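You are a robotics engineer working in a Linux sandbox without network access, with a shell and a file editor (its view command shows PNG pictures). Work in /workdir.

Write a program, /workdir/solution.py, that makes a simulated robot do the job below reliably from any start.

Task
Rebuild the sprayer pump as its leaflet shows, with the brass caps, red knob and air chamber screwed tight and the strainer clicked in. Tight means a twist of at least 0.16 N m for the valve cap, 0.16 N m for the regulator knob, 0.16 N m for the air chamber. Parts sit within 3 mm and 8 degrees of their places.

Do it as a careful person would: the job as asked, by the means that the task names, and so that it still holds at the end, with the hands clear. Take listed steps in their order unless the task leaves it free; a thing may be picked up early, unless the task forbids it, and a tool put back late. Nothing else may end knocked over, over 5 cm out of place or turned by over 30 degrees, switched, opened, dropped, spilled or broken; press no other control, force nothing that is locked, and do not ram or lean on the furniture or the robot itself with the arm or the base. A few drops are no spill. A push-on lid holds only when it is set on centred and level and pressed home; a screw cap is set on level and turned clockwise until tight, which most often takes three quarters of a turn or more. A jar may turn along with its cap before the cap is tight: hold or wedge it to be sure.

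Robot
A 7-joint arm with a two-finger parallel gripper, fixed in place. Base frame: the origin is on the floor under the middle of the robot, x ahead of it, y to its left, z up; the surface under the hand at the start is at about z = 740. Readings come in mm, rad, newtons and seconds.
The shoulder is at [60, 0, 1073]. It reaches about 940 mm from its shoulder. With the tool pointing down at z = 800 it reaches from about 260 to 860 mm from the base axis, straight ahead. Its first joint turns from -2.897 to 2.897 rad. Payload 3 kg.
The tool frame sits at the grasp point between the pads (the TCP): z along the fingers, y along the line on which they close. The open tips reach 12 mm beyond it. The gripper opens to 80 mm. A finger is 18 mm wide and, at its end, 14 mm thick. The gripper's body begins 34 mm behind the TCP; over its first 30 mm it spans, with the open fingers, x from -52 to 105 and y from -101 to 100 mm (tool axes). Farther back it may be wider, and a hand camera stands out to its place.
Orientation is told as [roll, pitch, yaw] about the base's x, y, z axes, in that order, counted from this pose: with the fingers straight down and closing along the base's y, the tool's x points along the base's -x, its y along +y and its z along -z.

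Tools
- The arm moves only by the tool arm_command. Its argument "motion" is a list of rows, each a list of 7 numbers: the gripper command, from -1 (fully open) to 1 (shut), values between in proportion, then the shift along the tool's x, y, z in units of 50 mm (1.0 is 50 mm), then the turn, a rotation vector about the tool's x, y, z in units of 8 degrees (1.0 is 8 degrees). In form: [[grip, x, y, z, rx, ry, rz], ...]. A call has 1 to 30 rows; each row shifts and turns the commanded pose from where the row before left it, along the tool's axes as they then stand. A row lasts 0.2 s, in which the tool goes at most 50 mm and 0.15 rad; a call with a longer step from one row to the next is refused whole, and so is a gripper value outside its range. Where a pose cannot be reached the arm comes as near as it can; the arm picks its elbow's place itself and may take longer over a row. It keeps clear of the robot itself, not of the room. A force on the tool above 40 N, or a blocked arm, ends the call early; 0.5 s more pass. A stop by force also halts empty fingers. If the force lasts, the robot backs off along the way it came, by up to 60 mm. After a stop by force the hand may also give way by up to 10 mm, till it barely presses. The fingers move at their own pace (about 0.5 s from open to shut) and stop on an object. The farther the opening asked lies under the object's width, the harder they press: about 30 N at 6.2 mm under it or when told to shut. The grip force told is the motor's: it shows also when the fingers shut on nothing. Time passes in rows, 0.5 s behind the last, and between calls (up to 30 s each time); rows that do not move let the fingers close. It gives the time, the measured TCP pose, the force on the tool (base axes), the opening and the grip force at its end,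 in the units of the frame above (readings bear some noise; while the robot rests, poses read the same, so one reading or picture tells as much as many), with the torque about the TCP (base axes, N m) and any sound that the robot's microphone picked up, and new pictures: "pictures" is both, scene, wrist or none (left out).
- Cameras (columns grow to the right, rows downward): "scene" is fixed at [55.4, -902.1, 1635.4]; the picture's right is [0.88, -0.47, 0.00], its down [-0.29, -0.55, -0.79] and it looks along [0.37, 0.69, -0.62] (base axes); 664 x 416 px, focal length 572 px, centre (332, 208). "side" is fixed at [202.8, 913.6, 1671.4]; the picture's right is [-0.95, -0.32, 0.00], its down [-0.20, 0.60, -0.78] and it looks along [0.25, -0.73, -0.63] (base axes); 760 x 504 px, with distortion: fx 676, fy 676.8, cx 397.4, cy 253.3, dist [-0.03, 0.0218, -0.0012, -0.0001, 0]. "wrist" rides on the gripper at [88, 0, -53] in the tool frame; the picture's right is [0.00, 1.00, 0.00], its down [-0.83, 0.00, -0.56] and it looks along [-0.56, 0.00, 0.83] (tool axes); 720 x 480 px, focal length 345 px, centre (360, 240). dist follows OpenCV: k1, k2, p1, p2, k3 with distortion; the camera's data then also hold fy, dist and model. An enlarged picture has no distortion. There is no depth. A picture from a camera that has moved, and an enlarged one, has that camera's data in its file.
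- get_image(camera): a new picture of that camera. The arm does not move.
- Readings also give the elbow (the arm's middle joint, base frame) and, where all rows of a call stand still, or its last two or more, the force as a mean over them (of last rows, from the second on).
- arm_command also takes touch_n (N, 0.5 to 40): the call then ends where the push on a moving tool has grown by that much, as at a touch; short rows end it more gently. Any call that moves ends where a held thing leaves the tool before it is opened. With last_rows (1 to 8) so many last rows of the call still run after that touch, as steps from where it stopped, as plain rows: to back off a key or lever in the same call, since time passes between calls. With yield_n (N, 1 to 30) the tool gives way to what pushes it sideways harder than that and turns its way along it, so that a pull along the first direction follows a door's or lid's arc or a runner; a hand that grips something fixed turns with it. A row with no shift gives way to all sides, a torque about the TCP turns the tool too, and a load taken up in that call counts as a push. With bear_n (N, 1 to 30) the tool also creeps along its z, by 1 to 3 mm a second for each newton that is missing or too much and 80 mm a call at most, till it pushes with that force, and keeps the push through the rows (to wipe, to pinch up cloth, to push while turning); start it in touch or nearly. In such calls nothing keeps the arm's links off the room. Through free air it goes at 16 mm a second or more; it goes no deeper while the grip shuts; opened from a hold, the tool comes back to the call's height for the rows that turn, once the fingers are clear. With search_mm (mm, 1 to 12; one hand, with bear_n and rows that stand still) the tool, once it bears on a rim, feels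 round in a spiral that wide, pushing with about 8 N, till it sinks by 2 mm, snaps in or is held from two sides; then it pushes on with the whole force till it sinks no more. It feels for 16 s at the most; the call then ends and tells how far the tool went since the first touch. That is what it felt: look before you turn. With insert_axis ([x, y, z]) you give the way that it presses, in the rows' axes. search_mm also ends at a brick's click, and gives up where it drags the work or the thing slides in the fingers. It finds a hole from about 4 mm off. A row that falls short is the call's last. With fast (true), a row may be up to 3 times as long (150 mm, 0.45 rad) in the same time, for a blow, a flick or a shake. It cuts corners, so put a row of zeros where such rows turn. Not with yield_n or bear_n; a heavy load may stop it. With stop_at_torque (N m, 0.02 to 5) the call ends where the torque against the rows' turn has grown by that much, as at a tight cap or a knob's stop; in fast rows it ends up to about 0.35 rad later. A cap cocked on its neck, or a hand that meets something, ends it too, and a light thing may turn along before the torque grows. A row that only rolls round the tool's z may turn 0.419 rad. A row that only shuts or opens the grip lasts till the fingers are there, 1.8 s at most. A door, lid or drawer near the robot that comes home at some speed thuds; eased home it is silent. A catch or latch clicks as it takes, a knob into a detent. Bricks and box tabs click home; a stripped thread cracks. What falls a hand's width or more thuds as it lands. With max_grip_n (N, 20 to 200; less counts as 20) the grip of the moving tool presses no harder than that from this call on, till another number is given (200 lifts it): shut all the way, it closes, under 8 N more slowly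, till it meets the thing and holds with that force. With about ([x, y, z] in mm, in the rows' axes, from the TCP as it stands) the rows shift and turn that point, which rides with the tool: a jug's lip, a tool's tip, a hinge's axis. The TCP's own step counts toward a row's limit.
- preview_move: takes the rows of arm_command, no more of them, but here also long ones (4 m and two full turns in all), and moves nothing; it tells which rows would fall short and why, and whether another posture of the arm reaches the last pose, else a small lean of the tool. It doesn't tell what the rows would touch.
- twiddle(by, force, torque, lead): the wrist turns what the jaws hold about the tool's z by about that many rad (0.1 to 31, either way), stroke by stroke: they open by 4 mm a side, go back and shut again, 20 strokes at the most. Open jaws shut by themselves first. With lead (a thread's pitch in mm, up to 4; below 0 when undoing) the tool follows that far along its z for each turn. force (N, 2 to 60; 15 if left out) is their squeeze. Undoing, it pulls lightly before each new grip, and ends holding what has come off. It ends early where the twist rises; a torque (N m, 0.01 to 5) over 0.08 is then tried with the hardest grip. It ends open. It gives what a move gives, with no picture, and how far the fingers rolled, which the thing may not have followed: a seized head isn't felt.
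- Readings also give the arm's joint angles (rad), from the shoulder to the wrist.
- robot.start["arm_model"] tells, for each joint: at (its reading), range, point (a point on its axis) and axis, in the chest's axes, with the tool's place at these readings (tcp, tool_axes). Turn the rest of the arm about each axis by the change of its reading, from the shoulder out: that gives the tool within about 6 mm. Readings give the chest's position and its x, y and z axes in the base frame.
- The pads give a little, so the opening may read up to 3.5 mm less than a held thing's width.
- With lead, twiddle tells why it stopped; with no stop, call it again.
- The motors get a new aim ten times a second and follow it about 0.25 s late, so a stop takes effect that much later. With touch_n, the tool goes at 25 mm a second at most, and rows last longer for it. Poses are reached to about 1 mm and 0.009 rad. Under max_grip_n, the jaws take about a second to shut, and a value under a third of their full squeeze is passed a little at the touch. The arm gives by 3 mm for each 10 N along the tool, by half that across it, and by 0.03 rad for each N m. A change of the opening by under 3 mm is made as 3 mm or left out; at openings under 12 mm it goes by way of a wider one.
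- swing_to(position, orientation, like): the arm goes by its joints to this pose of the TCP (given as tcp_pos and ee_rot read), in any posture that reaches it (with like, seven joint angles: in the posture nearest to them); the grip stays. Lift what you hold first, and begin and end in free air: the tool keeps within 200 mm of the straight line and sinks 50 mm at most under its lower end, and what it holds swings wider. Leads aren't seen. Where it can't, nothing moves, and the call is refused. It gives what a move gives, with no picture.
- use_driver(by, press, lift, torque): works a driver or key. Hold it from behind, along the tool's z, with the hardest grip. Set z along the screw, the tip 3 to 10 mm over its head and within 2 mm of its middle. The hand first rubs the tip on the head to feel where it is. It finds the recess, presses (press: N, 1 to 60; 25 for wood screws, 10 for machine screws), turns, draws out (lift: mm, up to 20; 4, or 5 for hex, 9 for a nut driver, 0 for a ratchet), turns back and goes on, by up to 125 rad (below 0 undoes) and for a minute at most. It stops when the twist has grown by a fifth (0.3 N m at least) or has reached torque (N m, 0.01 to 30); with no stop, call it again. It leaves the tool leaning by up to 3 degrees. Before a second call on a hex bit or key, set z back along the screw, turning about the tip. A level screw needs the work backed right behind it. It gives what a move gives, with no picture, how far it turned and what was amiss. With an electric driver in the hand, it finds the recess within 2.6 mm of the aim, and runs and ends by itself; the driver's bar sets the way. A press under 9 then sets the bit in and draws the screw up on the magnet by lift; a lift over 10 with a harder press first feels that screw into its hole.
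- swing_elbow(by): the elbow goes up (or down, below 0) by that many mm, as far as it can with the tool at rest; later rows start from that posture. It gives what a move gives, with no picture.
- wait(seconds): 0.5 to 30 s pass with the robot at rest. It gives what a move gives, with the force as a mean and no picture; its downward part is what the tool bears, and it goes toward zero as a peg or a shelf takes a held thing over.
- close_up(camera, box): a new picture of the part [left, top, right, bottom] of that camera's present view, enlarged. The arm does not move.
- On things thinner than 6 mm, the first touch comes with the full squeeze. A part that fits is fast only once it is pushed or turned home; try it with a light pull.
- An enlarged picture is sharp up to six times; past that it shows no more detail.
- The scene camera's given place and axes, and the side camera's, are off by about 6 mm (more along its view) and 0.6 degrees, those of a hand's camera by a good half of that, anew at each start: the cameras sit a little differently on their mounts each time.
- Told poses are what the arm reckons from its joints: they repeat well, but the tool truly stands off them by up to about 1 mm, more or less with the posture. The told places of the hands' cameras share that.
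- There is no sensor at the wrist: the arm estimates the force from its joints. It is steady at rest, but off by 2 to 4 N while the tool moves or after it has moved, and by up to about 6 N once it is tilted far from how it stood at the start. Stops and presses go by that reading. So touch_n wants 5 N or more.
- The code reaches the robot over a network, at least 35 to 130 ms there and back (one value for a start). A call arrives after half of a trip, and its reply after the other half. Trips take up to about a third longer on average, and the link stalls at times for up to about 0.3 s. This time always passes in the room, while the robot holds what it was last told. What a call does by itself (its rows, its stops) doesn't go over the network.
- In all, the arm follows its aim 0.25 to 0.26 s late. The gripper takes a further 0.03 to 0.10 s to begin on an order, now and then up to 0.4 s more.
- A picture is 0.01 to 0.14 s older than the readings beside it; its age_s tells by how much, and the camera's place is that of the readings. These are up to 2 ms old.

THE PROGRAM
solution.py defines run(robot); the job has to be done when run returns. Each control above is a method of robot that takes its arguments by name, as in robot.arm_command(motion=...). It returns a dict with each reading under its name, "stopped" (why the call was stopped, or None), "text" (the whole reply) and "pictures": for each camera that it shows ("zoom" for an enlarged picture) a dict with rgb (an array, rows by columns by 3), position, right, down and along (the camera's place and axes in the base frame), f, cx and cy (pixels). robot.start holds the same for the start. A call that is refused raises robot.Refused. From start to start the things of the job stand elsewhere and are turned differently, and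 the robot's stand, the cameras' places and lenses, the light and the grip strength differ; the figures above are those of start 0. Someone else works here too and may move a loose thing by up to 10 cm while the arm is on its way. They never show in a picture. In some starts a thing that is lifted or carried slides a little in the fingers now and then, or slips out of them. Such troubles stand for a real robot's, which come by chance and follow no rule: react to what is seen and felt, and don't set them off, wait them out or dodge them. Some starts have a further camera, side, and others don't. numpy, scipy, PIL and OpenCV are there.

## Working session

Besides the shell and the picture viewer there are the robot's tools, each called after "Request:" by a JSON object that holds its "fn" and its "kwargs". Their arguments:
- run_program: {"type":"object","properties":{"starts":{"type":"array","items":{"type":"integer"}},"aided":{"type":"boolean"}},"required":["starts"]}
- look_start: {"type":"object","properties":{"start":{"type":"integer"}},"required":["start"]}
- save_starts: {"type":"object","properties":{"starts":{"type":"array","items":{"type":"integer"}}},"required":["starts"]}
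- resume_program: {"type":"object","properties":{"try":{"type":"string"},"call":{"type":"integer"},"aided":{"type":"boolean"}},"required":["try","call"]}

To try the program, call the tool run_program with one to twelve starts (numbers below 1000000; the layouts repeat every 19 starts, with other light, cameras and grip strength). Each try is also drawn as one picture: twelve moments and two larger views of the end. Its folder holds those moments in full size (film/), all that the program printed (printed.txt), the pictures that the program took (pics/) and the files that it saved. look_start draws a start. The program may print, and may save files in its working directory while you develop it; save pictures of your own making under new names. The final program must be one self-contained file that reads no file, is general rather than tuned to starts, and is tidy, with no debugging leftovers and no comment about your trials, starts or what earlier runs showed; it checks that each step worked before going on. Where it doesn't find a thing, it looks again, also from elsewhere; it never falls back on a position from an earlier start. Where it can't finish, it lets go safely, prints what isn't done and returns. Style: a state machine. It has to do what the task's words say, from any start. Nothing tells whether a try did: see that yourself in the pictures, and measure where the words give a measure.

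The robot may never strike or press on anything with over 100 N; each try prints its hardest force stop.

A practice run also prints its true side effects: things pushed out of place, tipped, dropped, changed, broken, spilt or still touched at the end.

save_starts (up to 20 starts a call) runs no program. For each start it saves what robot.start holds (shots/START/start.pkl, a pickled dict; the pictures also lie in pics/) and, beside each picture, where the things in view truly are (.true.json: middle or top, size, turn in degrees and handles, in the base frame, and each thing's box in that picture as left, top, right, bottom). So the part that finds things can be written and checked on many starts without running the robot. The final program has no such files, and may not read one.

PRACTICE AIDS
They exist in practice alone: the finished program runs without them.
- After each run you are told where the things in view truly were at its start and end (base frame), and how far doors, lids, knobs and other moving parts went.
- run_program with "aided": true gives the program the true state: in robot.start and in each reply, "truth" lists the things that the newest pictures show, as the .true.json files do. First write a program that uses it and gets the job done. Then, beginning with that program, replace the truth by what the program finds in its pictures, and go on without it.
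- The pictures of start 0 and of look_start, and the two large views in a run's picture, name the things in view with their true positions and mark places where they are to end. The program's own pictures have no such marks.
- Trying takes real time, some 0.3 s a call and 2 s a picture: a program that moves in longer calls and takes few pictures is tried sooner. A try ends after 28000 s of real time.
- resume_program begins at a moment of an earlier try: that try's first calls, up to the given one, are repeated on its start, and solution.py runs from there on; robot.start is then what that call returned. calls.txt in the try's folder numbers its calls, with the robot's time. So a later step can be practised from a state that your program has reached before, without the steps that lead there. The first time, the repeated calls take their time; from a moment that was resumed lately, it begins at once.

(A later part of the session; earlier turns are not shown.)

View /workdir/runs/031_start56/film.png

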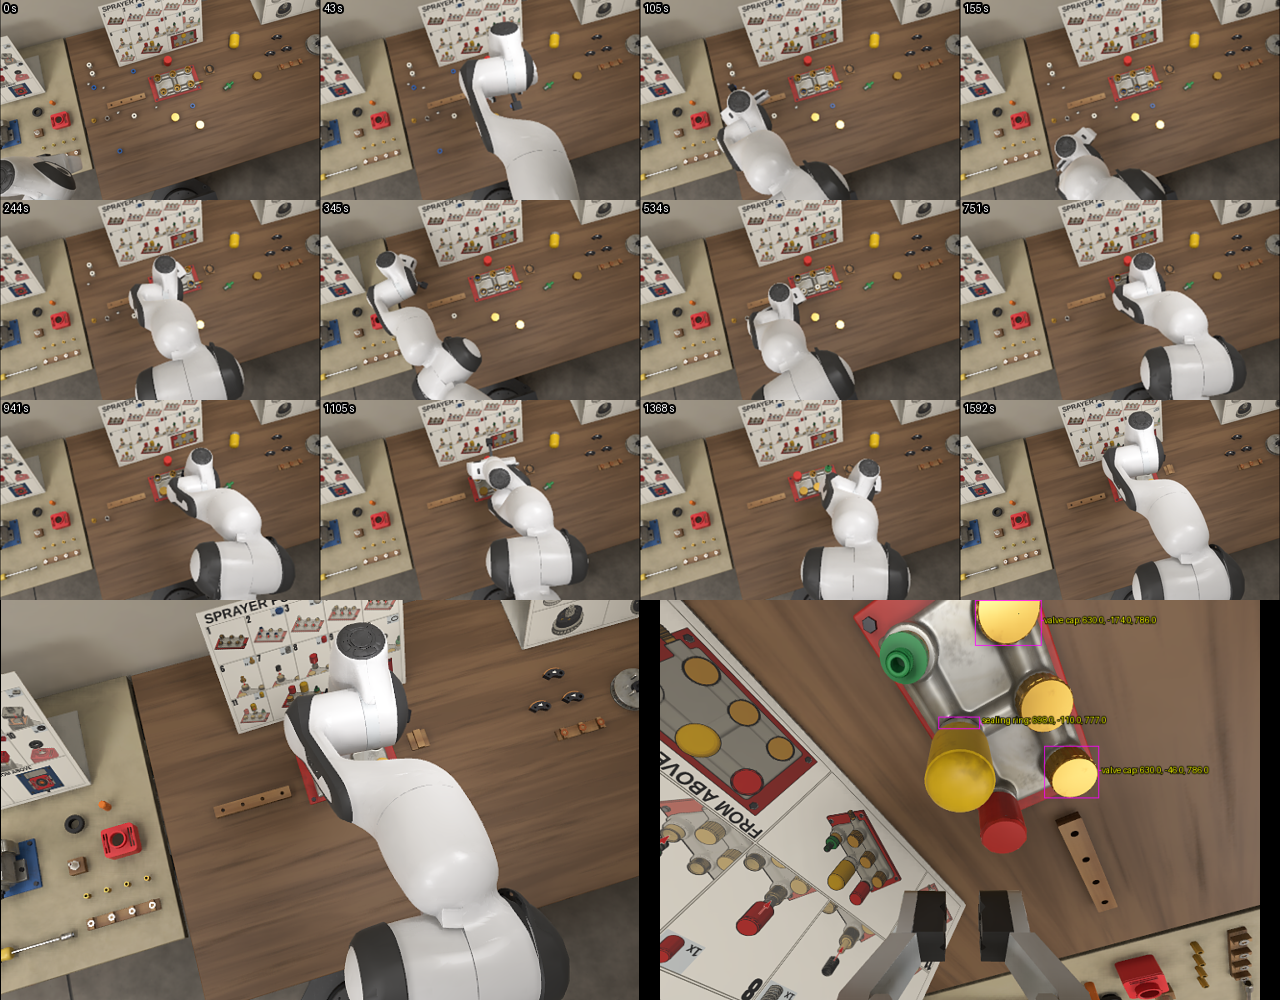

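Request:
{"fn": "run_program", "kwargs": {"starts": [59,60,61,62,63,64,65,66,67,68,69,70], "aided": true}}

```text
start 59: the program ran to its end; ended at 1702 s after 917 calls; force stops 0; side effects: none; picture: runs/032_start59/film.png
truly, at the start (base frame, mm): valve seat middle [721.0, 135.0, 744.0], turned 44.0 degrees; valve ball middle [674.0, 290.0, 748.0], turned -156.0 degrees; valve seat middle [446.0, 274.0, 744.0], turned 29.0 degrees; valve ball middle [596.0, 79.0, 748.0], turned -103.0 degrees; valve seat middle [784.0, -186.0, 744.0], turned 1.0 degrees; valve ball middle [789.0, 138.0, 748.0], turned -64.0 degrees; valve seat middle [781.0, 14.0, 744.0], turned -69.0 degrees; valve ball middle [510.0, -112.0, 748.0], turned -174.0 degrees; valve cage middle [794.0, 84.0, 751.0], turned -11.0 degrees; valve cage middle [523.0, 37.0, 751.0], turned -146.0 degrees; valve cage middle [749.0, 218.0, 751.0], turned -66.0 degrees; regulator plunger middle [469.0, -38.0, 754.0], turned -124.0 degrees; regulator spring middle [729.0, 342.0, 751.0], turned -114.0 degrees; sealing ring middle [680.0, -235.0, 757.0], turned -90.0 degrees; valve cap middle [539.0, -29.0, 751.0], turned -73.0 degrees; valve cap middle [578.0, -241.0, 751.0], turned 147.0 degrees
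truly, at the end (base frame, mm): valve seat middle [630.0, 4.0, 766.0], turned 40.0 degrees; valve ball middle [630.0, -60.0, 776.0], turned -165.0 degrees; valve seat middle [630.0, -124.0, 766.0], turned 3.0 degrees; valve ball middle [698.0, 13.0, 776.0], turned -95.0 degrees; valve seat middle [630.0, -60.0, 766.0], turned 4.0 degrees; valve ball middle [630.0, 4.0, 776.0], turned -63.0 degrees; valve seat middle [698.0, 13.0, 766.0], turned -66.0 degrees; valve ball middle [630.0, -124.0, 776.0], turned 177.0 degrees; valve cage middle [630.0, 4.0, 782.0], turned -17.0 degrees; valve cage middle [630.0, -124.0, 782.0], turned -152.0 degrees; valve cage middle [630.0, -60.0, 782.0], turned -69.0 degrees; regulator plunger middle [699.0, 12.0, 798.0], turned -125.0 degrees; sealing ring middle [697.0, -59.0, 777.0], turned -85.0 degrees; valve cap middle [630.0, 4.0, 786.0], turned -68.0 degrees; valve cap middle [630.0, -60.0, 786.0], turned 146.0 degrees; valve cap middle [630.0, -124.0, 786.0], turned 52.0 degrees
the valve seat seems to have been moved
the valve seat is not where it was
insert: the part has slipped out of the fingers
the valve cap is not home

start 60: the program ran to its end; ended at 1601 s after 842 calls; force stops 0; side effects: none; picture: runs/032_start60/film.png
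truly, at the start (base frame, mm): valve seat middle [773.0, 160.0, 744.0], turned 31.0 degrees; valve ball middle [815.0, 173.0, 748.0], turned -99.0 degrees; valve seat middle [504.0, 234.0, 744.0], turned 92.0 degrees; valve ball middle [581.0, 80.0, 748.0], turned 84.0 degrees; valve seat middle [729.0, 104.0, 744.0], turned -14.0 degrees; valve ball middle [753.0, 208.0, 748.0], turned -89.0 degrees; valve seat middle [745.0, 2.0, 744.0], turned 7.0 degrees; valve ball middle [595.0, 196.0, 748.0], turned 126.0 degrees; valve cage middle [852.0, 281.0, 751.0], turned 21.0 degrees; valve cage middle [421.0, 200.0, 751.0], turned -167.0 degrees; valve cage middle [528.0, 38.0, 751.0], turned 25.0 degrees; regulator plunger middle [460.0, -66.0, 754.0], turned -89.0 degrees; regulator spring middle [617.0, 310.0, 751.0], turned -137.0 degrees; sealing ring middle [680.0, -235.0, 757.0], turned -90.0 degrees; valve cap middle [786.0, -122.0, 751.0], turned 120.0 degrees; valve cap middle [857.0, -309.0, 751.0], turned -4.0 degrees
truly, at the end (base frame, mm): valve seat middle [630.0, 3.0, 766.0], turned 29.0 degrees; valve ball middle [697.0, 12.0, 776.0], turned -133.0 degrees; valve seat middle [630.0, -60.0, 766.0], turned 87.0 degrees; valve ball middle [630.0, -124.0, 776.0], turned 81.0 degrees; valve seat middle [630.0, -124.0, 766.0], turned -19.0 degrees; valve ball middle [630.0, -60.0, 776.0], turned -94.0 degrees; valve seat middle [697.0, 12.0, 766.0], turned 152.0 degrees; valve ball middle [630.0, 3.0, 776.0], turned 122.0 degrees; valve cage middle [630.0, -124.0, 782.0], turned 9.0 degrees; valve cage middle [630.0, -60.0, 782.0], turned -171.0 degrees; valve cage middle [630.0, 4.0, 782.0], turned 20.0 degrees; regulator plunger middle [699.0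, 12.0, 798.0], turned -86.0 degrees; regulator spring middle [700.0, 11.0, 805.0], turned -145.0 degrees; sealing ring middle [680.0, -235.0, 757.0], turned -90.0 degrees; valve cap middle [630.0, 4.0, 786.0], turned 123.0 degrees; valve cap middle [630.0, -124.0, 786.0], turned -22.0 degrees
the air chamber is not where it was
insert: the part has slipped out of the fingers
the valve cap is not home
put_down: there is no room to put the part down
put_down: there is no room to put the part down
put_down: there is no room to put the part down
put_down: there is no room to put the part down
put_down: there is no room to put the part down
put_down: there is no room to put the part down
put_down: there is no room to put the part down
put_down: there is no room to put the part down
put_down: there is no room to put the part down
put_down: there is no room to put the part down
put_down: there is no room to put the part down
put_down: there is no room to put the part down
put_down: there is no room to put the part down

start 61: the program ran to its end; ended at 1658 s after 898 calls; force stops 0; side effects: none; picture: runs/032_start61/film.png
truly, at the start (base frame, mm): valve seat middle [595.0, -37.0, 744.0], turned -49.0 degrees; valve ball middle [819.0, -16.0, 748.0], turned 63.0 degrees; valve seat middle [552.0, -248.0, 744.0], turned -45.0 degrees; valve ball middle [628.0, -91.0, 748.0], turned -73.0 degrees; valve seat middle [632.0, 125.0, 744.0], turned 114.0 degrees; valve ball middle [734.0, -271.0, 754.0], turned -8.0 degrees; valve seat middle [779.0, 38.0, 744.0], turned -40.0 degrees; valve ball middle [635.0, 68.0, 748.0], turned 60.0 degrees; valve cage middle [813.0, -59.0, 751.0], turned 107.0 degrees; valve cage middle [833.0, -115.0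, 751.0], turned 138.0 degrees; valve cage middle [484.0, -164.0, 751.0], turned 58.0 degrees; regulator plunger middle [835.0, 71.0, 754.0], turned -50.0 degrees; regulator spring middle [769.0, 106.0, 751.0], turned 62.0 degrees; sealing ring middle [732.0, -332.0, 757.0], turned -87.0 degrees; valve cap middle [808.0, -336.0, 751.0], turned -64.0 degrees; valve cap middle [651.0, -360.0, 751.0], turned -5.0 degrees
truly, at the end (base frame, mm): valve seat middle [680.0, -224.0, 766.0], turned -52.0 degrees; valve ball middle [680.0, -224.0, 776.0], turned 99.0 degrees; valve seat middle [680.0, -160.0, 766.0], turned -40.0 degrees; valve ball middle [680.0, -160.0, 776.0], turned -56.0 degrees; valve seat middle [749.0, -88.0, 766.0], turned 116.0 degrees; valve ball middle [749.0, -88.0, 776.0], turned 9.0 degrees; valve seat middle [680.0, -96.0, 766.0], turned -40.0 degrees; valve ball middle [680.0, -96.0, 776.0], turned 51.0 degrees; valve cage middle [680.0, -160.0, 782.0], turned 107.0 degrees; valve cage middle [680.0, -96.0, 782.0], turned 137.0 degrees; valve cage middle [680.0, -224.0, 782.0], turned 59.0 degrees; regulator plunger middle [747.0, -88.0, 798.0], turned -63.0 degrees; regulator spring middle [747.0, -87.0, 805.0], turned 58.0 degrees; sealing ring middle [748.0, -160.0, 777.0], turned -88.0 degrees; valve cap middle [680.0, -224.0, 786.0], turned -69.0 degrees; valve cap middle [680.0, -160.0, 786.0], turned -10.0 degrees
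put_down: the part has slipped out of the fingers
put_down: the part has slipped out of the fingers

start 62: the program ran to its end; ended at 1901 s after 968 calls; force stops 1, the hardest at 40 N; side effects: none; picture: runs/032_start62/film.png
truly, at the start (base frame, mm): valve seat middle [780.0, -281.0, 744.0], turned -59.0 degrees; valve ball middle [763.0, 67.0, 748.0], turned 72.0 degrees; valve seat middle [723.0, 21.0, 744.0], turned 82.0 degrees; valve ball middle [606.0, 179.0, 748.0], turned 167.0 degrees; valve seat middle [568.0, -331.0, 744.0], turned 83.0 degrees; valve ball middle [779.0, -102.0, 748.0], turned -4.0 degrees; valve seat middle [539.0, -108.0, 744.0], turned -130.0 degrees; valve ball middle [735.0, -360.0, 748.0], turned -168.0 degrees; valve cage middle [803.0, 179.0, 751.0], turned -177.0 degrees; valve cage middle [793.0, -229.0, 751.0], turned 64.0 degrees; valve cage middle [863.0, 76.0, 751.0], turned 132.0 degrees; regulator plunger middle [785.0, -161.0, 754.0], turned 134.0 degrees; regulator spring middle [931.0, 146.0, 751.0], turned 134.0 degrees; sealing ring middle [680.0, -385.0, 757.0], turned -90.0 degrees; valve cap middle [455.0, -397.0, 751.0], turned -150.0 degrees; valve cap middle [477.0, -229.0, 751.0], turned 87.0 degrees
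truly, at the end (base frame, mm): valve seat middle [630.0, -210.0, 766.0], turned -69.0 degrees; valve ball middle [630.0, -274.0, 776.0], turned 74.0 degrees; valve seat middle [630.0, -146.0, 766.0], turned 88.0 degrees; valve ball middle [630.0, -210.0, 776.0], turned 112.0 degrees; valve seat middle [697.0, -137.0, 766.0], turned 88.0 degrees; valve ball middle [630.0, -146.0, 776.0], turned -93.0 degrees; valve seat middle [630.0, -274.0, 766.0], turned -129.0 degrees; valve ball middle [697.0, -137.0, 776.0], turned -172.0 degrees; valve cage middle [631.0, -210.0, 782.0], turned 180.0 degrees; valve cage middle [630.0, -146.0, 782.0], turned 67.0 degrees; valve cage middle [631.0, -274.0, 782.0], turned 121.0 degrees; regulator plunger middle [699.0, -138.0, 798.0], turned 123.0 degrees; regulator spring middle [699.0, -139.0, 805.0], turned 93.0 degrees; sealing ring middle [697.0, -210.0, 777.0], turned -98.0 degrees; valve cap middle [630.0, -274.0, 786.0], turned -149.0 degrees; valve cap middle [630.0, -210.0, 786.0], turned 88.0 degrees
the regulator knob is not home

start 63: the program ran to its end; ended at 1741 s after 934 calls; force stops 0; side effects: none; picture: runs/032_start63/film.png
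truly, at the start (base frame, mm): valve seat middle [466.0, -16.0, 744.0], turned 67.0 degrees; valve ball middle [607.0, 329.0, 748.0], turned -178.0 degrees; valve seat middle [773.0, 280.0, 744.0], turned -51.0 degrees; valve ball middle [527.0, 303.0, 748.0], turned -34.0 degrees; valve seat middle [708.0, 152.0, 744.0], turned -54.0 degrees; valve ball middle [820.0, 38.0, 748.0], turned 91.0 degrees; valve seat middle [497.0, 208.0, 744.0], turned 74.0 degrees; valve ball middle [800.0, -12.0, 748.0], turned 14.0 degrees; valve cage middle [526.0, -27.0, 751.0], turned -85.0 degrees; valve cage middle [787.0, 194.0, 751.0], turned 72.0 degrees; valve cage middle [630.0, 383.0, 751.0], turned 147.0 degrees; regulator plunger middle [746.0, -88.0, 754.0], turned 171.0 degrees; regulator spring middle [772.0, 89.0, 751.0], turned 73.0 degrees; sealing ring middle [680.0, -185.0, 757.0], turned -90.0 degrees; valve cap middle [740.0, -249.0, 751.0], turned -161.0 degrees; valve cap middle [691.0, -342.0, 751.0], turned 166.0 degrees
truly, at the end (base frame, mm): valve seat middle [630.0, 54.0, 766.0], turned 68.0 degrees; valve seat middle [630.0, -74.0, 766.0], turned -51.0 degrees; valve ball middle [630.0, 54.0, 776.0], turned -31.0 degrees; valve seat middle [697.0, 62.0, 766.0], turned -58.0 degrees; valve ball middle [697.0, 62.0, 776.0], turned 66.0 degrees; valve seat middle [630.0, -10.0, 766.0], turned 63.0 degrees; valve ball middle [630.0, -74.0, 776.0], turned 79.0 degrees; valve cage middle [630.0, -10.0, 782.0], turned -83.0 degrees; valve cage middle [631.0, -74.0, 782.0], turned 56.0 degrees; regulator plunger middle [699.0, 62.0, 798.0], turned 172.0 degrees; regulator spring middle [700.0, 62.0, 805.0], turned 82.0 degrees; sealing ring middle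 [698.0, -10.0, 777.0], turned -83.0 degrees; valve cap middle [630.0, -10.0, 786.0], turned -160.0 degrees; valve cap middle [630.0, 54.0, 786.0], turned 173.0 degrees; valve cap middle [630.0, -74.0, 786.0], turned 35.0 degrees; regulator knob middle [698.0, 62.0, 802.0], turned 74.0 degrees
the valve cage seems to have been moved
the valve cage is not where it was

start 64: the program ran to its end; ended at 1773 s after 984 calls; force stops 1, the hardest at 40 N; side effects: none; picture: runs/032_start64/film.png
truly, at the start (base frame, mm): valve seat middle [550.0, 258.0, 744.0], turned 143.0 degrees; valve ball middle [450.0, 373.0, 748.0], turned -177.0 degrees; valve seat middle [527.0, 318.0, 744.0], turned -115.0 degrees; valve ball middle [392.0, 791.0, 748.0], turned 3.0 degrees; valve seat middle [318.0, 543.0, 744.0], turned 101.0 degrees; valve ball middle [736.0, 445.0, 748.0], turned 49.0 degrees; valve seat middle [414.0, 706.0, 744.0], turned -43.0 degrees; valve ball middle [406.0, 754.0, 748.0], turned 26.0 degrees; valve cage middle [631.0, 529.0, 751.0], turned 25.0 degrees; valve cage middle [685.0, 484.0, 751.0], turned -69.0 degrees; valve cage middle [369.0, 405.0, 751.0], turned -179.0 degrees; regulator plunger middle [464.0, 438.0, 754.0], turned -118.0 degrees; regulator spring middle [472.0, 691.0, 751.0], turned 179.0 degrees; sealing ring middle [718.0, 315.0, 757.0], turned -45.0 degrees; valve cap middle [592.0, 152.0, 751.0], turned -139.0 degrees; valve cap middle [907.0, 220.0, 751.0], turned 135.0 degrees
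truly, at the end (base frame, mm): valve seat middle [513.0, 449.0, 766.0], turned 149.0 degrees; valve ball middle [513.0, 449.0, 776.0], turned -156.0 degrees; valve seat middle [558.0, 403.0, 766.0], turned -104.0 degrees; valve ball middle [556.0, 502.0, 776.0], turned -9.0 degrees; valve seat middle [604.0, 358.0, 766.0], turned 100.0 degrees; valve ball middle [558.0, 403.0, 776.0], turned 121.0 degrees; valve seat middle [556.0, 502.0, 766.0], turned -78.0 degrees; valve ball middle [604.0, 358.0, 776.0], turned 30.0 degrees; valve cage middle [514.0, 449.0, 782.0], turned 27.0 degrees; valve cage middle [604.0, 357.0, 782.0], turned -73.0 degrees; valve cage middle [559.0, 403.0, 782.0], turned 177.0 degrees; regulator plunger middle [555.0, 502.0, 798.0], turned -115.0 degrees; regulator spring middle [555.0, 501.0, 805.0], turned 155.0 degrees; sealing ring middle [606.0, 452.0, 777.0], turned -42.0 degrees; valve cap middle [513.0, 448.0, 786.0], turned -140.0 degrees; valve cap middle [604.0, 358.0, 786.0], turned 133.0 degrees

start 65: the program ran to its end; ended at 1612 s after 860 calls; force stops 0; side effects: none; picture: runs/032_start65/film.png
truly, at the start (base frame, mm): valve seat middle [575.0, 302.0, 744.0], turned 104.0 degrees; valve ball middle [511.0, -45.0, 748.0], turned 85.0 degrees; valve seat middle [696.0, 333.0, 744.0], turned -82.0 degrees; valve ball middle [539.0, 23.0, 748.0], turned 8.0 degrees; valve seat middle [543.0, 85.0, 744.0], turned 33.0 degrees; valve ball middle [712.0, 227.0, 748.0], turned 95.0 degrees; valve seat middle [505.0, 314.0, 744.0], turned -68.0 degrees; valve ball middle [538.0, 130.0, 748.0], turned 11.0 degrees; valve cage middle [590.0, 181.0, 751.0], turned -85.0 degrees; valve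 cage middle [401.0, 241.0, 751.0], turned 20.0 degrees; valve cage middle [738.0, 150.0, 751.0], turned 20.0 degrees; regulator plunger middle [505.0, 215.0, 754.0], turned -74.0 degrees; regulator spring middle [874.0, 210.0, 751.0], turned -172.0 degrees; sealing ring middle [680.0, -235.0, 757.0], turned -90.0 degrees; valve cap middle [776.0, 81.0, 751.0], turned 49.0 degrees; valve cap middle [606.0, -289.0, 751.0], turned -112.0 degrees
truly, at the end (base frame, mm): valve seat middle [630.0, 4.0, 766.0], turned 113.0 degrees; valve ball middle [698.0, 12.0, 776.0], turned 89.0 degrees; valve seat middle [630.0, -60.0, 766.0], turned -73.0 degrees; valve ball middle [630.0, -124.0, 776.0], turned 11.0 degrees; valve seat middle [698.0, 12.0, 766.0], turned 40.0 degrees; valve ball middle [630.0, -60.0, 776.0], turned -125.0 degrees; valve seat middle [630.0, -124.0, 766.0], turned -74.0 degrees; valve ball middle [630.0, 4.0, 776.0], turned -85.0 degrees; valve cage middle [630.0, -60.0, 782.0], turned -89.0 degrees; valve cage middle [630.0, -124.0, 782.0], turned 13.0 degrees; valve cage middle [630.0, 4.0, 782.0], turned 18.0 degrees; regulator plunger middle [698.0, 11.0, 798.0], turned -79.0 degrees; regulator spring middle [699.0, 11.0, 805.0], turned -175.0 degrees; sealing ring middle [698.0, -60.0, 777.0], turned -84.0 degrees; valve cap middle [630.0, 4.0, 786.0], turned 45.0 degrees; valve cap middle [630.0, -124.0, 786.0], turned -115.0 degrees

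start 66: the program ran to its end; ended at 1558 s after 841 calls; force stops 0; side effects: none; picture: runs/032_start66/film.png
truly, at the start (base frame, mm): valve seat middle [517.0, 47.0, 744.0], turned 36.0 degrees; valve ball middle [600.0, 219.0, 748.0], turned -32.0 degrees; valve seat middle [777.0, 178.0, 744.0], turned -72.0 degrees; valve ball middle [688.0, 200.0, 748.0], turned 124.0 degrees; valve seat middle [700.0, 185.0, 744.0], turned 165.0 degrees; valve ball middle [562.0, -101.0, 748.0], turned 1.0 degrees; valve seat middle [482.0, -120.0, 744.0], turned -73.0 degrees; valve ball middle [764.0, -12.0, 748.0], turned -3.0 degrees; valve cage middle [637.0, 281.0, 751.0], turned -172.0 degrees; valve cage middle [566.0, 50.0, 751.0], turned 14.0 degrees; valve cage middle [736.0, 113.0, 751.0], turned -85.0 degrees; regulator plunger middle [563.0, -34.0, 754.0], turned -175.0 degrees; regulator spring middle [711.0, 240.0, 751.0], turned -6.0 degrees; sealing ring middle [680.0, -285.0, 757.0], turned -90.0 degrees; valve cap middle [767.0, -191.0, 751.0], turned 101.0 degrees; valve cap middle [583.0, -276.0, 751.0], turned 117.0 degrees
truly, at the end (base frame, mm): valve seat middle [630.0, -174.0, 766.0], turned 23.0 degrees; valve ball middle [630.0, -110.0, 776.0], turned -37.0 degrees; valve seat middle [630.0, -46.0, 766.0], turned -98.0 degrees; valve ball middle [630.0, -46.0, 776.0], turned 115.0 degrees; valve seat middle [698.0, -38.0, 766.0], turned 130.0 degrees; valve ball middle [630.0, -174.0, 776.0], turned -18.0 degrees; valve seat middle [630.0, -110.0, 766.0], turned -57.0 degrees; valve ball middle [698.0, -38.0, 776.0], turned -8.0 degrees; valve cage middle [630.0, -46.0, 782.0], turned -173.0 degrees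; valve cage middle [630.0, -110.0, 782.0], turned 8.0 degrees; valve cage middle [630.0, -174.0, 782.0], turned -91.0 degrees; regulator plunger middle [698.0, -37.0, 798.0], turned -171.0 degrees; regulator spring middle [698.0, -37.0, 805.0], turned -10.0 degrees; sealing ring middle [697.0, -110.0, 777.0], turned -85.0 degrees; valve cap middle [630.0, -46.0, 786.0], turned 101.0 degrees; valve cap middle [630.0, -110.0, 786.0], turned 135.0 degrees

start 67: the program ran to its end; ended at 1573 s after 869 calls; force stops 0; side effects: none; picture: runs/032_start67/film.png
truly, at the start (base frame, mm): valve seat middle [576.0, -104.0, 744.0], turned 134.0 degrees; valve ball middle [602.0, 264.0, 748.0], turned 155.0 degrees; valve seat middle [775.0, 399.0, 744.0], turned 8.0 degrees; valve ball middle [725.0, 399.0, 748.0], turned 130.0 degrees; valve seat middle [746.0, 29.0, 744.0], turned 107.0 degrees; valve ball middle [447.0, 100.0, 748.0], turned 162.0 degrees; valve seat middle [419.0, 221.0, 744.0], turned -169.0 degrees; valve ball middle [496.0, 229.0, 748.0], turned 174.0 degrees; valve cage middle [542.0, 361.0, 751.0], turned -151.0 degrees; valve cage middle [528.0, 167.0, 751.0], turned -71.0 degrees; valve cage middle [432.0, 296.0, 751.0], turned -74.0 degrees; regulator plunger middle [731.0, 315.0, 754.0], turned -87.0 degrees; regulator spring middle [489.0, 102.0, 751.0], turned 85.0 degrees; sealing ring middle [680.0, -135.0, 757.0], turned -90.0 degrees; valve cap middle [565.0, 54.0, 751.0], turned 172.0 degrees; valve cap middle [494.0, -70.0, 751.0], turned 98.0 degrees
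truly, at the end (base frame, mm): valve seat middle [630.0, 40.0, 766.0], turned 130.0 degrees; valve ball middle [630.0, 40.0, 776.0], turned 156.0 degrees; valve seat middle [698.0, 112.0, 766.0], turned -10.0 degrees; valve ball middle [630.0, -24.0, 776.0], turned 120.0 degrees; valve seat middle [630.0, -24.0, 766.0], turned 112.0 degrees; valve ball middle [630.0, 104.0, 776.0], turned 151.0 degrees; valve seat middle [630.0, 104.0, 766.0], turned 179.0 degrees; valve ball middle [698.0, 112.0, 776.0], turned -26.0 degrees; valve cage middle [630.0, 40.0, 782.0], turned -154.0 degrees; valve cage middle [630.0, 104.0, 782.0], turned -70.0 degrees; valve cage middle [630.0, -24.0, 782.0], turned -75.0 degrees; regulator plunger middle [698.0, 113.0, 798.0], turned -98.0 degrees; regulator spring middle [699.0, 113.0, 805.0], turned 82.0 degrees; sealing ring middle [698.0, 41.0, 777.0], turned -87.0 degrees; valve cap middle [630.0, 104.0, 786.0], turned 176.0 degrees; valve cap middle [630.0, 40.0, 786.0], turned 132.0 degrees

start 68: the program ran to its end; ended at 1828 s after 1048 calls; force stops 0; side effects: none; picture: runs/032_start68/film.png
truly, at the start (base frame, mm): valve seat middle [903.0, 147.0, 744.0], turned -120.0 degrees; valve ball middle [506.0, -162.0, 748.0], turned -151.0 degrees; valve seat middle [766.0, -244.0, 744.0], turned -132.0 degrees; valve ball middle [725.0, -84.0, 748.0], turned -117.0 degrees; valve seat middle [722.0, 182.0, 744.0], turned 30.0 degrees; valve ball middle [461.0, -73.0, 748.0], turned 160.0 degrees; valve seat middle [779.0, 87.0, 744.0], turned -112.0 degrees; valve ball middle [674.0, -48.0, 748.0], turned -90.0 degrees; valve cage middle [734.0, -4.0, 751.0], turned -24.0 degrees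; valve cage middle [496.0, 128.0, 751.0], turned -52.0 degrees; valve cage middle [467.0, -121.0, 751.0], turned -31.0 degrees; regulator plunger middle [585.0, 160.0, 754.0], turned -144.0 degrees; regulator spring middle [709.0, 110.0, 751.0], turned 35.0 degrees; sealing ring middle [680.0, -385.0, 757.0], turned -90.0 degrees; valve cap middle [582.0, -482.0, 751.0], turned -118.0 degrees; valve cap middle [749.0, -493.0, 751.0], turned -143.0 degrees
truly, at the end (base frame, mm): valve seat middle [698.0, -138.0, 766.0], turned -86.0 degrees; valve ball middle [630.0, -146.0, 776.0], turned -163.0 degrees; valve seat middle [630.0, -146.0, 766.0], turned -125.0 degrees; valve ball middle [630.0, -274.0, 776.0], turned 116.0 degrees; valve seat middle [630.0, -274.0, 766.0], turned 25.0 degrees; valve ball middle [630.0, -210.0, 776.0], turned 162.0 degrees; valve seat middle [630.0, -210.0, 766.0], turned -120.0 degrees; valve ball middle [698.0, -138.0, 776.0], turned -159.0 degrees; valve cage middle [630.0, -210.0, 782.0], turned -24.0 degrees; valve cage middle [630.0, -274.0, 782.0], turned -56.0 degrees; valve cage middle [631.0, -146.0, 782.0], turned -28.0 degrees; regulator plunger middle [698.0, -139.0, 798.0], turned -144.0 degrees; regulator spring middle [697.0, -139.0, 805.0], turned 33.0 degrees; sealing ring middle [725.0, -205.0, 759.0], turned -40.0 degrees; valve cap middle [630.0, -146.0, 786.0], turned -105.0 degrees; valve cap middle [630.0, -274.0, 786.0], turned -153.0 degrees
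put_down: the part has slipped out of the fingers
the sealing ring seems to have been moved
insert: the part has slipped out of the fingers
the sealing ring is not home
the sealing ring is not home
the sealing ring is not home
the sealing ring is not home
the sealing ring is not home
the sealing ring is not home
the sealing ring is not home
the sealing ring is not home
the sealing ring is not home
the sealing ring is not home
the sealing ring is not home

start 69: the program ran to its end; ended at 1620 s after 882 calls; force stops 0; side effects: none; picture: runs/032_start69/film.png
truly, at the start (base frame, mm): valve seat middle [584.0, 111.0, 744.0], turned 57.0 degrees; valve ball middle [597.0, 209.0, 748.0], turned 127.0 degrees; valve seat middle [594.0, 460.0, 744.0], turned 70.0 degrees; valve ball middle [492.0, 342.0, 748.0], turned -88.0 degrees; valve seat middle [578.0, 391.0, 744.0], turned 144.0 degrees; valve ball middle [539.0, 411.0, 748.0], turned 99.0 degrees; valve seat middle [642.0, 460.0, 744.0], turned 83.0 degrees; valve ball middle [495.0, 381.0, 748.0], turned -155.0 degrees; valve cage middle [580.0, 283.0, 751.0], turned -131.0 degrees; valve cage middle [778.0, 257.0, 751.0], turned -148.0 degrees; valve cage middle [760.0, 44.0, 751.0], turned 120.0 degrees; regulator plunger middle [776.0, 206.0, 754.0], turned -75.0 degrees; regulator spring middle [665.0, 213.0, 751.0], turned 15.0 degrees; sealing ring middle [680.0, -85.0, 757.0], turned -90.0 degrees; valve cap middle [669.0, -283.0, 751.0], turned -75.0 degrees; valve cap middle [525.0, 77.0, 751.0], turned -23.0 degrees
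truly, at the end (base frame, mm): valve seat middle [698.0, 162.0, 766.0], turned 71.0 degrees; valve ball middle [698.0, 162.0, 776.0], turned 144.0 degrees; valve seat middle [630.0, 90.0, 766.0], turned 63.0 degrees; valve ball middle [630.0, 26.0, 776.0], turned -90.0 degrees; valve seat middle [630.0, 154.0, 766.0], turned 147.0 degrees; valve ball middle [630.0, 154.0, 776.0], turned -177.0 degrees; valve seat middle [630.0, 26.0, 766.0], turned 85.0 degrees; valve ball middle [630.0, 90.0, 776.0], turned -160.0 degrees; valve cage middle [630.0, 154.0, 782.0], turned -134.0 degrees; valve cage middle [630.0, 27.0, 782.0], turned -154.0 degrees; valve cage middle [630.0, 90.0, 782.0], turned 115.0 degrees; regulator plunger middle [699.0, 163.0, 798.0], turned -79.0 degrees; regulator spring middle [699.0, 163.0, 805.0], turned 11.0 degrees; sealing ring middle [698.0, 90.0, 777.0], turned -81.0 degrees; valve cap middle [630.0, 90.0, 786.0], turned -97.0 degrees; valve cap middle [630.0, 154.0, 786.0], turned -27.0 degrees
the valve seat is not home

start 70: the program ran to its end; ended at 1713 s after 907 calls; force stops 0; side effects: none; picture: runs/032_start70/film.png
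truly, at the start (base frame, mm): valve seat middle [537.0, -218.0, 744.0], turned -120.0 degrees; valve ball middle [777.0, -370.0, 748.0], turned 141.0 degrees; valve seat middle [394.0, -409.0, 744.0], turned -113.0 degrees; valve ball middle [583.0, -127.0, 748.0], turned 42.0 degrees; valve seat middle [687.0, -368.0, 744.0], turned -95.0 degrees; valve ball middle [619.0, -490.0, 748.0], turned -168.0 degrees; valve seat middle [343.0, -248.0, 744.0], turned -180.0 degrees; valve ball middle [591.0, -387.0, 748.0], turned 104.0 degrees; valve cage middle [469.0, -610.0, 751.0], turned 104.0 degrees; valve cage middle [702.0, -153.0, 751.0], turned 167.0 degrees; valve cage middle [651.0, -449.0, 751.0], turned -7.0 degrees; regulator plunger middle [574.0, -503.0, 754.0], turned 128.0 degrees; regulator spring middle [715.0, -418.0, 751.0], turned 127.0 degrees; sealing ring middle [350.0, -612.0, 757.0], turned -135.0 degrees; valve cap middle [331.0, -357.0, 751.0], turned -178.0 degrees; valve cap middle [263.0, -490.0, 751.0], turned -95.0 degrees
truly, at the end (base frame, mm): valve seat middle [393.0, -498.0, 766.0], turned -126.0 degrees; valve ball middle [537.0, -449.0, 776.0], turned 174.0 degrees; valve seat middle [537.0, -449.0, 766.0], turned -96.0 degrees; valve ball middle [484.0, -407.0, 776.0], turned 35.0 degrees; valve seat middle [484.0, -407.0, 766.0], turned -97.0 degrees; valve ball middle [438.0, -452.0, 776.0], turned -147.0 degrees; valve seat middle [438.0, -452.0, 766.0], turned 177.0 degrees; valve ball middle [393.0, -498.0, 776.0], turned 104.0 degrees; valve cage middle [393.0, -499.0, 782.0], turned 104.0 degrees; valve cage middle [439.0, -453.0, 782.0], turned 154.0 degrees; valve cage middle [483.0, -408.0, 782.0], turned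 -14.0 degrees; regulator plunger middle [537.0, -451.0, 798.0], turned 127.0 degrees; regulator spring middle [538.0, -451.0, 805.0], turned 121.0 degrees; sealing ring middle [486.0, -500.0, 777.0], turned -130.0 degrees; valve cap middle [484.0, -407.0, 786.0], turned -179.0 degrees; valve cap middle [438.0, -453.0, 786.0], turned -110.0 degrees
```

```bash
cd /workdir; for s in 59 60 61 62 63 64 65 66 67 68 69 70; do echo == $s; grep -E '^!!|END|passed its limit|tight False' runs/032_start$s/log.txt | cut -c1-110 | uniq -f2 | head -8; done
```

```text
== 59
!! 104 the valve seat seems to have been moved
!! 108 the valve seat is not where it was
!! 539 insert: the part has slipped out of the fingers
!! 548 the valve cap is not home
END 0
== 60
!! 530 the air chamber is not where it was
!! 585 insert: the part has slipped out of the fingers
!! 594 the valve cap is not home
!! 812 put_down: there is no room to put the part down
END 3
== 61
!! 776 put_down: the part has slipped out of the fingers
END 0
== 62
  #683 twiddle the force on the tool passed its limit at 40 N (the readings are from after the stop); the comm
1269s #690 knob tight False z813.6 o36.7 F[-2.0,-0.0,-0.0] twist 0.06
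!! 699 the regulator knob is not home
END 0
== 63
!! 327 the valve cage seems to have been moved
!! 332 the valve cage is not where it was
END 0
== 64
  #626 arm_command stopped in row 11: the force on the tool passed its limit at 40 N (the readings are from af
END 0
== 65
END 0
== 66
END 0
== 67
END 0
== 68
!! 144 put_down: the part has slipped out of the fingers
!! 836 the sealing ring seems to have been moved
!! 858 insert: the part has slipped out of the fingers
!! 866 the sealing ring is not home
END 2
== 69
!! 59 the valve seat is not home
END 0
== 70
END 0
```

```bash
cd /workdir && tail -42 runs/032_start60/log.txt | cut -c1-170 | uniq -f2; echo; grep -n -B8 -A14 'slipped' runs/032_start59/log.txt | cut -c1-170; echo; grep -B8 -A10 'not home' runs/032_start62/log.txt | cut -c1-170
```

```text
1252s #674 plunger pre FIT at[460.0,-66.0,754.0] m0.94 y0.1 p0.0 fit[-0.1,0.1] 0.94 sh1.00 co0.97 truth[0.3,0.3,-0.1]
1265s #685 plunger over o10.9 fit[-0.2,-0.0] 0.55 sh0.53 co0.91 truth([-0.7,0.3,-1.1],0)
1275s #693 plunger in high -0.2 z809.7 o10.9 F[-1.0,-0.0,2.0]
1283s #699 plunger touch 0.8 z825.2 o0.0 F[-1.0,0.0,5.0]
1294s #708 spring pre FIT at[617.0,309.0,751.0] m0.87 y0.3 p0.0 fit[-0.2,-0.0] 0.96 sh1.00 co0.94 truth[-0.4,0.9,0.4]
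1307s #718 spring over o20.1 fit[-0.2,-0.2] 0.65 sh0.50 co0.94 truth([-0.4,-0.2,-0.6],0)
1317s #725 spring in high -0.9 z812.9 o20.1 F[-2.0,-0.0,4.0]
1325s #731 spring touch 0.1 z828.0 o0.0 F[-1.0,-1.0,4.0]
1350s #742 knob pre FIT at[776.0,320.0,760.0] m0.94 y0.1 p0.0 fit[-0.2,0.1] 0.93 sh1.00 co1.00 truthNone
1364s #753 knob over o37.9 fit[0.2,0.2] 0.96 sh0.38 co0.98 truthNone
1376s #761 knob in high 0.4 z815.6 o37.9 F[-3.0,2.0,4.0]
  #763 twiddle None {'fingers rolled': 1.763}
  #765 twiddle None {'fingers rolled': 2.217}
  #767 twiddle None {'fingers rolled': 2.199}
  #769 twiddle None {'fingers rolled': 2.217}
  #771 twiddle None {'fingers rolled': 2.234}
  #787 twiddle the twist at the wrist rose to the torque asked for {'fingers rolled': 0.035}
1518s #789 knob tight True z810.8 o37.6 F[-0.0,-0.0,0.0] twist 0.25
1528s #796 knob touch 0.6 z834.2 o0.0 F[-0.0,-1.0,3.0]
1536s #801 strainer exam axis[0.5,0.8,0.2] m0.83 truthNone
1541s #804 strainer pre STAND at[541.0,-277.0,755.0] m0.83 y-1.6 p-0.2 fit[-0.3,-0.2] 0.88 sh1.00 co1.00 truthNone
!! 812 put_down: there is no room to put the part down
END 3

82-  #490 twiddle None {'fingers rolled': 2.182}
83-  #492 twiddle the twist at the wrist rose to the torque asked for {'fingers rolled': 0.384}
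84-840s #494 cap tight True z793.7 o35.9 F[-1.0,-1.0,1.0] twist 0.21
85-849s #501 cap touch 0.5 z809.6 o0.0 F[-1.0,-1.0,2.0]
86-864s #511 cap pre SHIFT at[819.0,-386.0,751.0] m0.90 y-2.4 p0.6 fit[0.6,0.2] 0.98 sh1.00 co1.00 truthNone
87-875s #519 cap down o36.3 fit[-0.5,0.4] 0.99 sh0.94 co1.00 truthNone
88-889s #529 cap pre FIT at[605.0,-240.0,751.0] m0.91 y-0.4 p0.0 fit[-0.0,0.3] 0.97 sh1.00 co1.00 truthNone
89-  #539 arm_command stopped in row 9: the held thing left the tool; the commanded pose is now the measured one {}
90:!! 539 insert: the part has slipped out of the fingers
91-917s #546 cap touch 5.1 z814.2 o0.0 F[-4.0,0.0,4.0]
92-!! 548 the valve cap is not home
93-  #556 twiddle it has come off its thread and is still held {'fingers rolled': -8.395}
94-979s #563 cap down o36.3 fit[1.2,2.5] 1.00 sh0.92 co0.81 truthNone
95-991s #573 cap pre FIT at[529.0,-90.0,751.0] m0.90 y0.1 p0.0 fit[-0.1,-0.1] 0.95 sh1.00 co1.00 truthNone
96-1003s #584 cap over o35.9 fit[0.0,0.3] 1.00 sh0.54 co1.00 truthNone
97-1013s #592 cap in high 0.0 z798.3 o35.9 F[2.0,-1.0,3.0]
98-  #594 twiddle None {'fingers rolled': 0.716}
99-  #596 twiddle None {'fingers rolled': 2.182}
100-  #598 twiddle None {'fingers rolled': 2.199}
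101-  #600 twiddle None {'fingers rolled': 2.199}
102-  #602 twiddle None {'fingers rolled': 2.199}
103-  #604 twiddle None {'fingers rolled': 2.199}
104-  #606 twiddle None {'fingers rolled': 2.199}

  #673 twiddle None {'fingers rolled': 1.728}
  #675 twiddle None {'fingers rolled': 2.234}
  #677 twiddle None {'fingers rolled': 2.217}
  #679 twiddle None {'fingers rolled': 2.234}
  #681 twiddle None {'fingers rolled': 2.234}
  #683 twiddle the force on the tool passed its limit at 40 N (the readings are from after the stop); the commanded pose is n {'fingers rolled': 0.0}
1269s #690 knob tight False z813.6 o36.7 F[-2.0,-0.0,-0.0] twist 0.06
1279s #697 knob touch 3.9 z837.9 o0.0 F[-3.0,1.0,5.0]
!! 699 the regulator knob is not home
  #708 twiddle it has come off its thread and is still held {'fingers rolled': -13.09}
1352s #715 knob down o37.4 fit[0.8,1.0] 0.64 sh0.92 co0.62 truthNone
1367s #725 knob pre FIT at[531.0,-164.0,760.0] m0.90 y0.1 p0.0 fit[-0.6,0.1] 0.94 sh1.00 co1.00 truthNone
1377s #732 knob over o37.0 fit[0.3,-0.1] 1.00 sh0.40 co1.00 truthNone
1390s #740 knob in high 0.1 z815.5 o36.7 F[-1.0,1.0,4.0]
  #742 twiddle None {'fingers rolled': 0.925}
  #744 twiddle None {'fingers rolled': 2.217}
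  #746 twiddle None {'fingers rolled': 2.234}
  #748 twiddle None {'fingers rolled': 2.234}
  #750 twiddle None {'fingers rolled': 2.234}
```

```bash
cd /workdir && T(){ awk -v a=$2 -v b=$3 '$1>=a && $1<=b' runs/032_start$1/trace.txt | sed -e "s/\['by','force','torque','lead'\]//" -e 's/arm_command//' | cut -c1-$4; echo; }; T 59 533 540 125; grep -B3 -A1 '!! 585' runs/032_start60/log.txt | cut -c1-150; T 60 579 586 125;  grep -B5 -A6 '!! 858' runs/032_start68/log.txt | cut -c1-150; T 68 850 859 125; T 62 679 690 200
```

```text
533 893.9  [] [604.2,-241.1,757.8] [0.0,0.005,-0.86] o49.2 g0.0 F[0.1,0.7,-1.2] T[-0.36,0.05,0.22] j[-0.32,0.67,-0.09,2.0,0.1
534 894.8  [] [604.6,-239.5,759.0] [0.0,0.005,-0.86] o49.2 g0.1 F[-0.4,0.5,-1.2] T[-0.36,-0.03,0.2] j[-0.32,0.67,-0.09,2.0,0.
535 895.8  [] [605.0,-240.5,757.9] [0.0,0.005,-0.86] o49.2 g0.1 F[-0.8,0.5,-0.4] T[-0.32,-0.03,0.23] j[-0.32,0.67,-0.09,2.0,0
536 897.5  [] [604.6,-240.6,757.9] [0.0,0.005,-0.86] o36.7 g27.7 F[-0.6,0.3,0.1] T[-0.33,0.0,0.18] j[-0.32,0.67,-0.09,2.0,0.1
537 898.4  [] [604.7,-240.5,769.6] [0.0,0.005,-0.86] o36.7 g27.9 F[-0.6,0.8,-1.5] T[-0.2,-0.03,0.15] j[-0.32,0.64,-0.09,2.01,
538 899.5  [] [604.4,-240.4,807.0] [0.0,0.005,-0.86] o36.7 g27.6 F[-2.1,0.1,-1.7] T[-0.15,-0.26,0.03] j[-0.31,0.56,-0.1,2.03,
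539 901.9  [] [630.5,-124.2,823.8] [-0.002,0.004,-0.831] o29.6 g0.1 F[-1.1,-1.2,0.0] T[-0.13,-0.17,-0.04] j[-0.13,0.49,-0.09,
540 902.9  [] [630.2,-124.6,823.5] [-0.002,0.002,-0.831] o35.7 g0.1 F[-0.7,-1.2,0.2] T[-0.15,-0.15,-0.02] j[-0.13,0.49,-0.09,

992s #568 cap down o35.5 fit[-1.1,-0.9] 0.28 sh0.94 co0.85 truth([-9.8,0.3,7.3],0)
1007s #579 cap pre FIT at[530.0,-141.0,751.0] m0.90 y0.1 p0.0 fit[-0.1,0.2] 0.93 sh1.00 co1.00 truth[-0.1,-0.1,0.4]
  #585 arm_command stopped in row 7: the held thing left the tool; the commanded pose is now the measured one {}
!! 585 insert: the part has slipped out of the fingers
1030s #592 cap touch 5.3 z813.9 o0.0 F[1.0,-0.0,3.0]
580 1009.0  ['touch_n'] [530.3,-140.7,759.2] [0.0,0.001,-0.21] o48.6 g0.0 F[-0.4,-0.2,-0.7] T[-0.14,0.04,0.24] j[-0.28,0.48,-
581 1010.0  [] [530.2,-140.7,757.2] [0.0,0.001,-0.21] o48.6 g0.1 F[0.2,-0.2,-0.7] T[-0.15,0.06,0.2] j[-0.28,0.49,-0.0,2.38,0.
582 1011.7  [] [530.2,-140.8,757.2] [0.0,0.001,-0.21] o35.9 g30.8 F[0.5,-0.1,-0.6] T[-0.14,0.06,0.19] j[-0.28,0.49,-0.0,2.38,
583 1012.6  [] [530.1,-140.5,769.1] [0.0,0.001,-0.21] o35.9 g30.8 F[1.0,-0.8,-1.7] T[0.01,0.25,-0.03] j[-0.28,0.46,-0.0,2.39,
584 1013.7  [] [529.6,-140.4,806.0] [0.0,0.001,-0.21] o35.9 g30.7 F[0.8,-1.2,-1.2] T[-0.1,0.16,0.05] j[-0.28,0.35,-0.01,2.42,
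585 1015.7  [] [630.7,-124.5,823.8] [0.0,0.003,-0.485] o30.0 g0.1 F[1.5,-0.5,-0.2] T[-0.15,0.26,0.05] j[-0.16,0.49,-0.05,2.09
586 1016.7  [] [630.7,-124.4,823.8] [0.0,0.003,-0.485] o36.0 g0.0 F[1.6,-0.5,-0.2] T[-0.16,0.27,0.05] j[-0.16,0.49,-0.05,2.09

1469s #825 strainer touch 0.4 z830.3 o0.0 F[-2.0,-2.0,2.0]
1493s #836 ring pre FIT at[680.0,-385.0,757.0] m0.77 y0.1 p0.0 fit[0.9,-0.6] 0.69 sh0.79 co0.21 truth[-0.3,0.2,0.5]
!! 836 the sealing ring seems to have been moved
1515s #845 ring pre FIT at[680.0,-385.0,757.0] m0.77 y0.1 p0.0 fit[1.0,-0.6] 0.70 sh0.79 co0.21 truth[-0.1,0.1,0.5]
  #858 arm_command stopped in row 10: the held thing left the tool; the commanded pose is now the measured one {}
!! 858 insert: the part has slipped out of the fingers
1537s #864 ring check [0.16 1.  ] 0.13 truth([20.5,1.4,-10.8],76)
1541s #866 ring check [0.1 1. ] 0.10 truth([20.5,1.4,-10.8],76)
!! 866 the sealing ring is not home
1567s #882 ring check [0.03 1.  ] 0.11 truth([26.5,5.4,-17.8],72)
1570s #884 ring check [0.1 1. ] 0.11 truth([26.5,5.4,-17.8],72)
!! 884 the sealing ring is not home
850 1519.7  [] [673.1,-399.1,771.9] [-0.002,-0.002,-0.471] o19.5 g0.1 F[-1.9,-2.0,1.1] T[0.16,-0.28,0.02] j[-0.26,1.03,-0.43,
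851 1520.7  [] [672.6,-400.2,772.3] [-0.002,-0.004,-0.471] o19.5 g0.0 F[-2.0,-1.8,0.7] T[0.15,-0.28,0.05] j[-0.26,1.03,-0.43,
852 1522.2  ['touch_n'] [672.5,-399.9,767.2] [0.0,-0.004,-0.471] o19.5 g0.1 F[-2.5,-1.1,3.6] T[0.29,-0.28,0.09] j[-0.26,1.04,
853 1523.2  [] [672.5,-399.9,767.2] [0.0,-0.004,-0.471] o19.5 g0.1 F[-2.5,-1.1,3.4] T[0.29,-0.29,0.11] j[-0.26,1.04,-0.42,1.3
854 1524.0  [] [672.5,-399.9,767.2] [-0.002,-0.002,-0.471] o19.5 g0.2 F[-1.4,-1.7,0.6] T[0.25,-0.32,0.08] j[-0.26,1.04,-0.42,
855 1525.3  [] [672.5,-399.9,767.2] [-0.002,-0.002,-0.471] o5.8 g38.1 F[-1.5,-1.6,0.3] T[0.2,-0.3,0.11] j[-0.26,1.04,-0.42,1.
856 1526.3  [] [672.4,-400.3,779.7] [-0.002,-0.002,-0.471] o5.8 g37.8 F[-2.4,-0.6,-1.2] T[0.13,-0.34,-0.06] j[-0.26,1.02,-0.4
857 1528.1  [] [671.7,-400.6,814.7] [-0.002,-0.002,-0.471] o5.8 g38.4 F[-0.3,-1.9,-0.9] T[0.25,0.01,-0.24] j[-0.25,0.95,-0.44
858 1530.4  [] [692.3,-225.5,841.7] [-0.002,0.002,-0.412] o0.0 g26.0 F[-0.9,-2.3,-0.2] T[0.11,-0.14,-0.12] j[0.06,0.73,-0.46,
859 1531.4  [] [692.3,-225.7,841.8] [0.0,0.002,-0.412] o35.8 g0.0 F[-0.6,-2.1,-0.3] T[0.07,-0.09,-0.11] j[0.06,0.73,-0.46,1.7

679 1246.2 twiddle  [698.4,-137.4,814.1] [0.004,0.002,-1.152] o58.1 g0.0 F[0.1,1.2,-0.1] T[-0.17,0.12,-0.01] j[0.06,0.7,-0.29,1.79,0.29,0.7,0.76]
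680 1248.6  [] [697.8,-137.0,813.4] [-0.002,0.0,1.106] o58.1 g0.0 F[0.2,1.1,0.0] T[-0.12,0.19,-0.02] j[-0.35,0.68,0.14,1.8,-0.14,0.68,-1.23]
681 1256.4 twiddle  [698.3,-137.4,813.5] [0.0,0.0,-1.124] o57.6 g0.1 F[-0.4,0.1,0.7] T[-0.09,0.2,-0.09] j[0.04,0.7,-0.28,1.79,0.28,0.7,0.74]
682 1258.9  [] [698.8,-137.6,813.3] [-0.001,0.003,1.12] o57.6 g0.1 F[-1.4,-0.7,-0.5] T[0.02,-0.03,0.02] j[-0.35,0.68,0.15,1.79,-0.16,0.68,-1.23]
683 1260.0 twiddle  [698.3,-137.5,813.5] [0.0,0.003,1.12] o36.7 g7.4 F[-1.6,-0.7,-0.7] T[0.03,0.0,-0.04] j[-0.35,0.68,0.15,1.8,-0.16,0.68,-1.23]
684 1261.5  [] [698.3,-137.4,813.7] [0.0,0.003,1.12] o36.7 g23.2 F[-2.0,-0.3,-0.8] T[-0.02,-0.05,-0.04] j[-0.35,0.68,0.15,1.8,-0.16,0.68,-1.23]
685 1262.7  [] [698.3,-137.4,813.7] [0.0,0.004,1.112] o36.7 g23.1 F[-1.5,-0.6,-0.8] T[-0.04,0.04,0.07] j[-0.35,0.68,0.15,1.8,-0.16,0.68,-1.22]
686 1263.9  [] [698.3,-137.4,813.7] [-0.002,0.003,1.103] o36.7 g23.3 F[-1.9,-0.8,-0.6] T[0.01,0.09,0.0] j[-0.35,0.68,0.15,1.8,-0.16,0.68,-1.22]
687 1265.1  [] [698.3,-137.4,813.7] [0.0,0.003,1.091] o36.7 g23.0 F[-2.0,-0.6,-0.5] T[-0.03,-0.03,-0.04] j[-0.35,0.68,0.15,1.8,-0.15,0.68,-1.21]
688 1266.3  [] [698.3,-137.4,813.6] [0.0,0.003,1.084] o36.7 g22.6 F[-2.3,-0.2,-0.8] T[-0.12,-0.01,0.02] j[-0.35,0.68,0.15,1.8,-0.15,0.68,-1.2]
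689 1267.6  [] [698.3,-137.4,813.6] [0.0,0.003,1.069] o36.7 g23.0 F[-1.9,-0.7,-0.6] T[-0.05,0.02,0.02] j[-0.35,0.68,0.14,1.8,-0.15,0.68,-1.19]
690 1268.8  [] [698.3,-137.4,813.6] [0.0,0.004,1.061] o36.7 g23.2 F[-1.9,-0.3,-0.2] T[-0.09,-0.03,0.02] j[-0.34,0.68,0.14,1.8,-0.15,0.68,-1.18]
```

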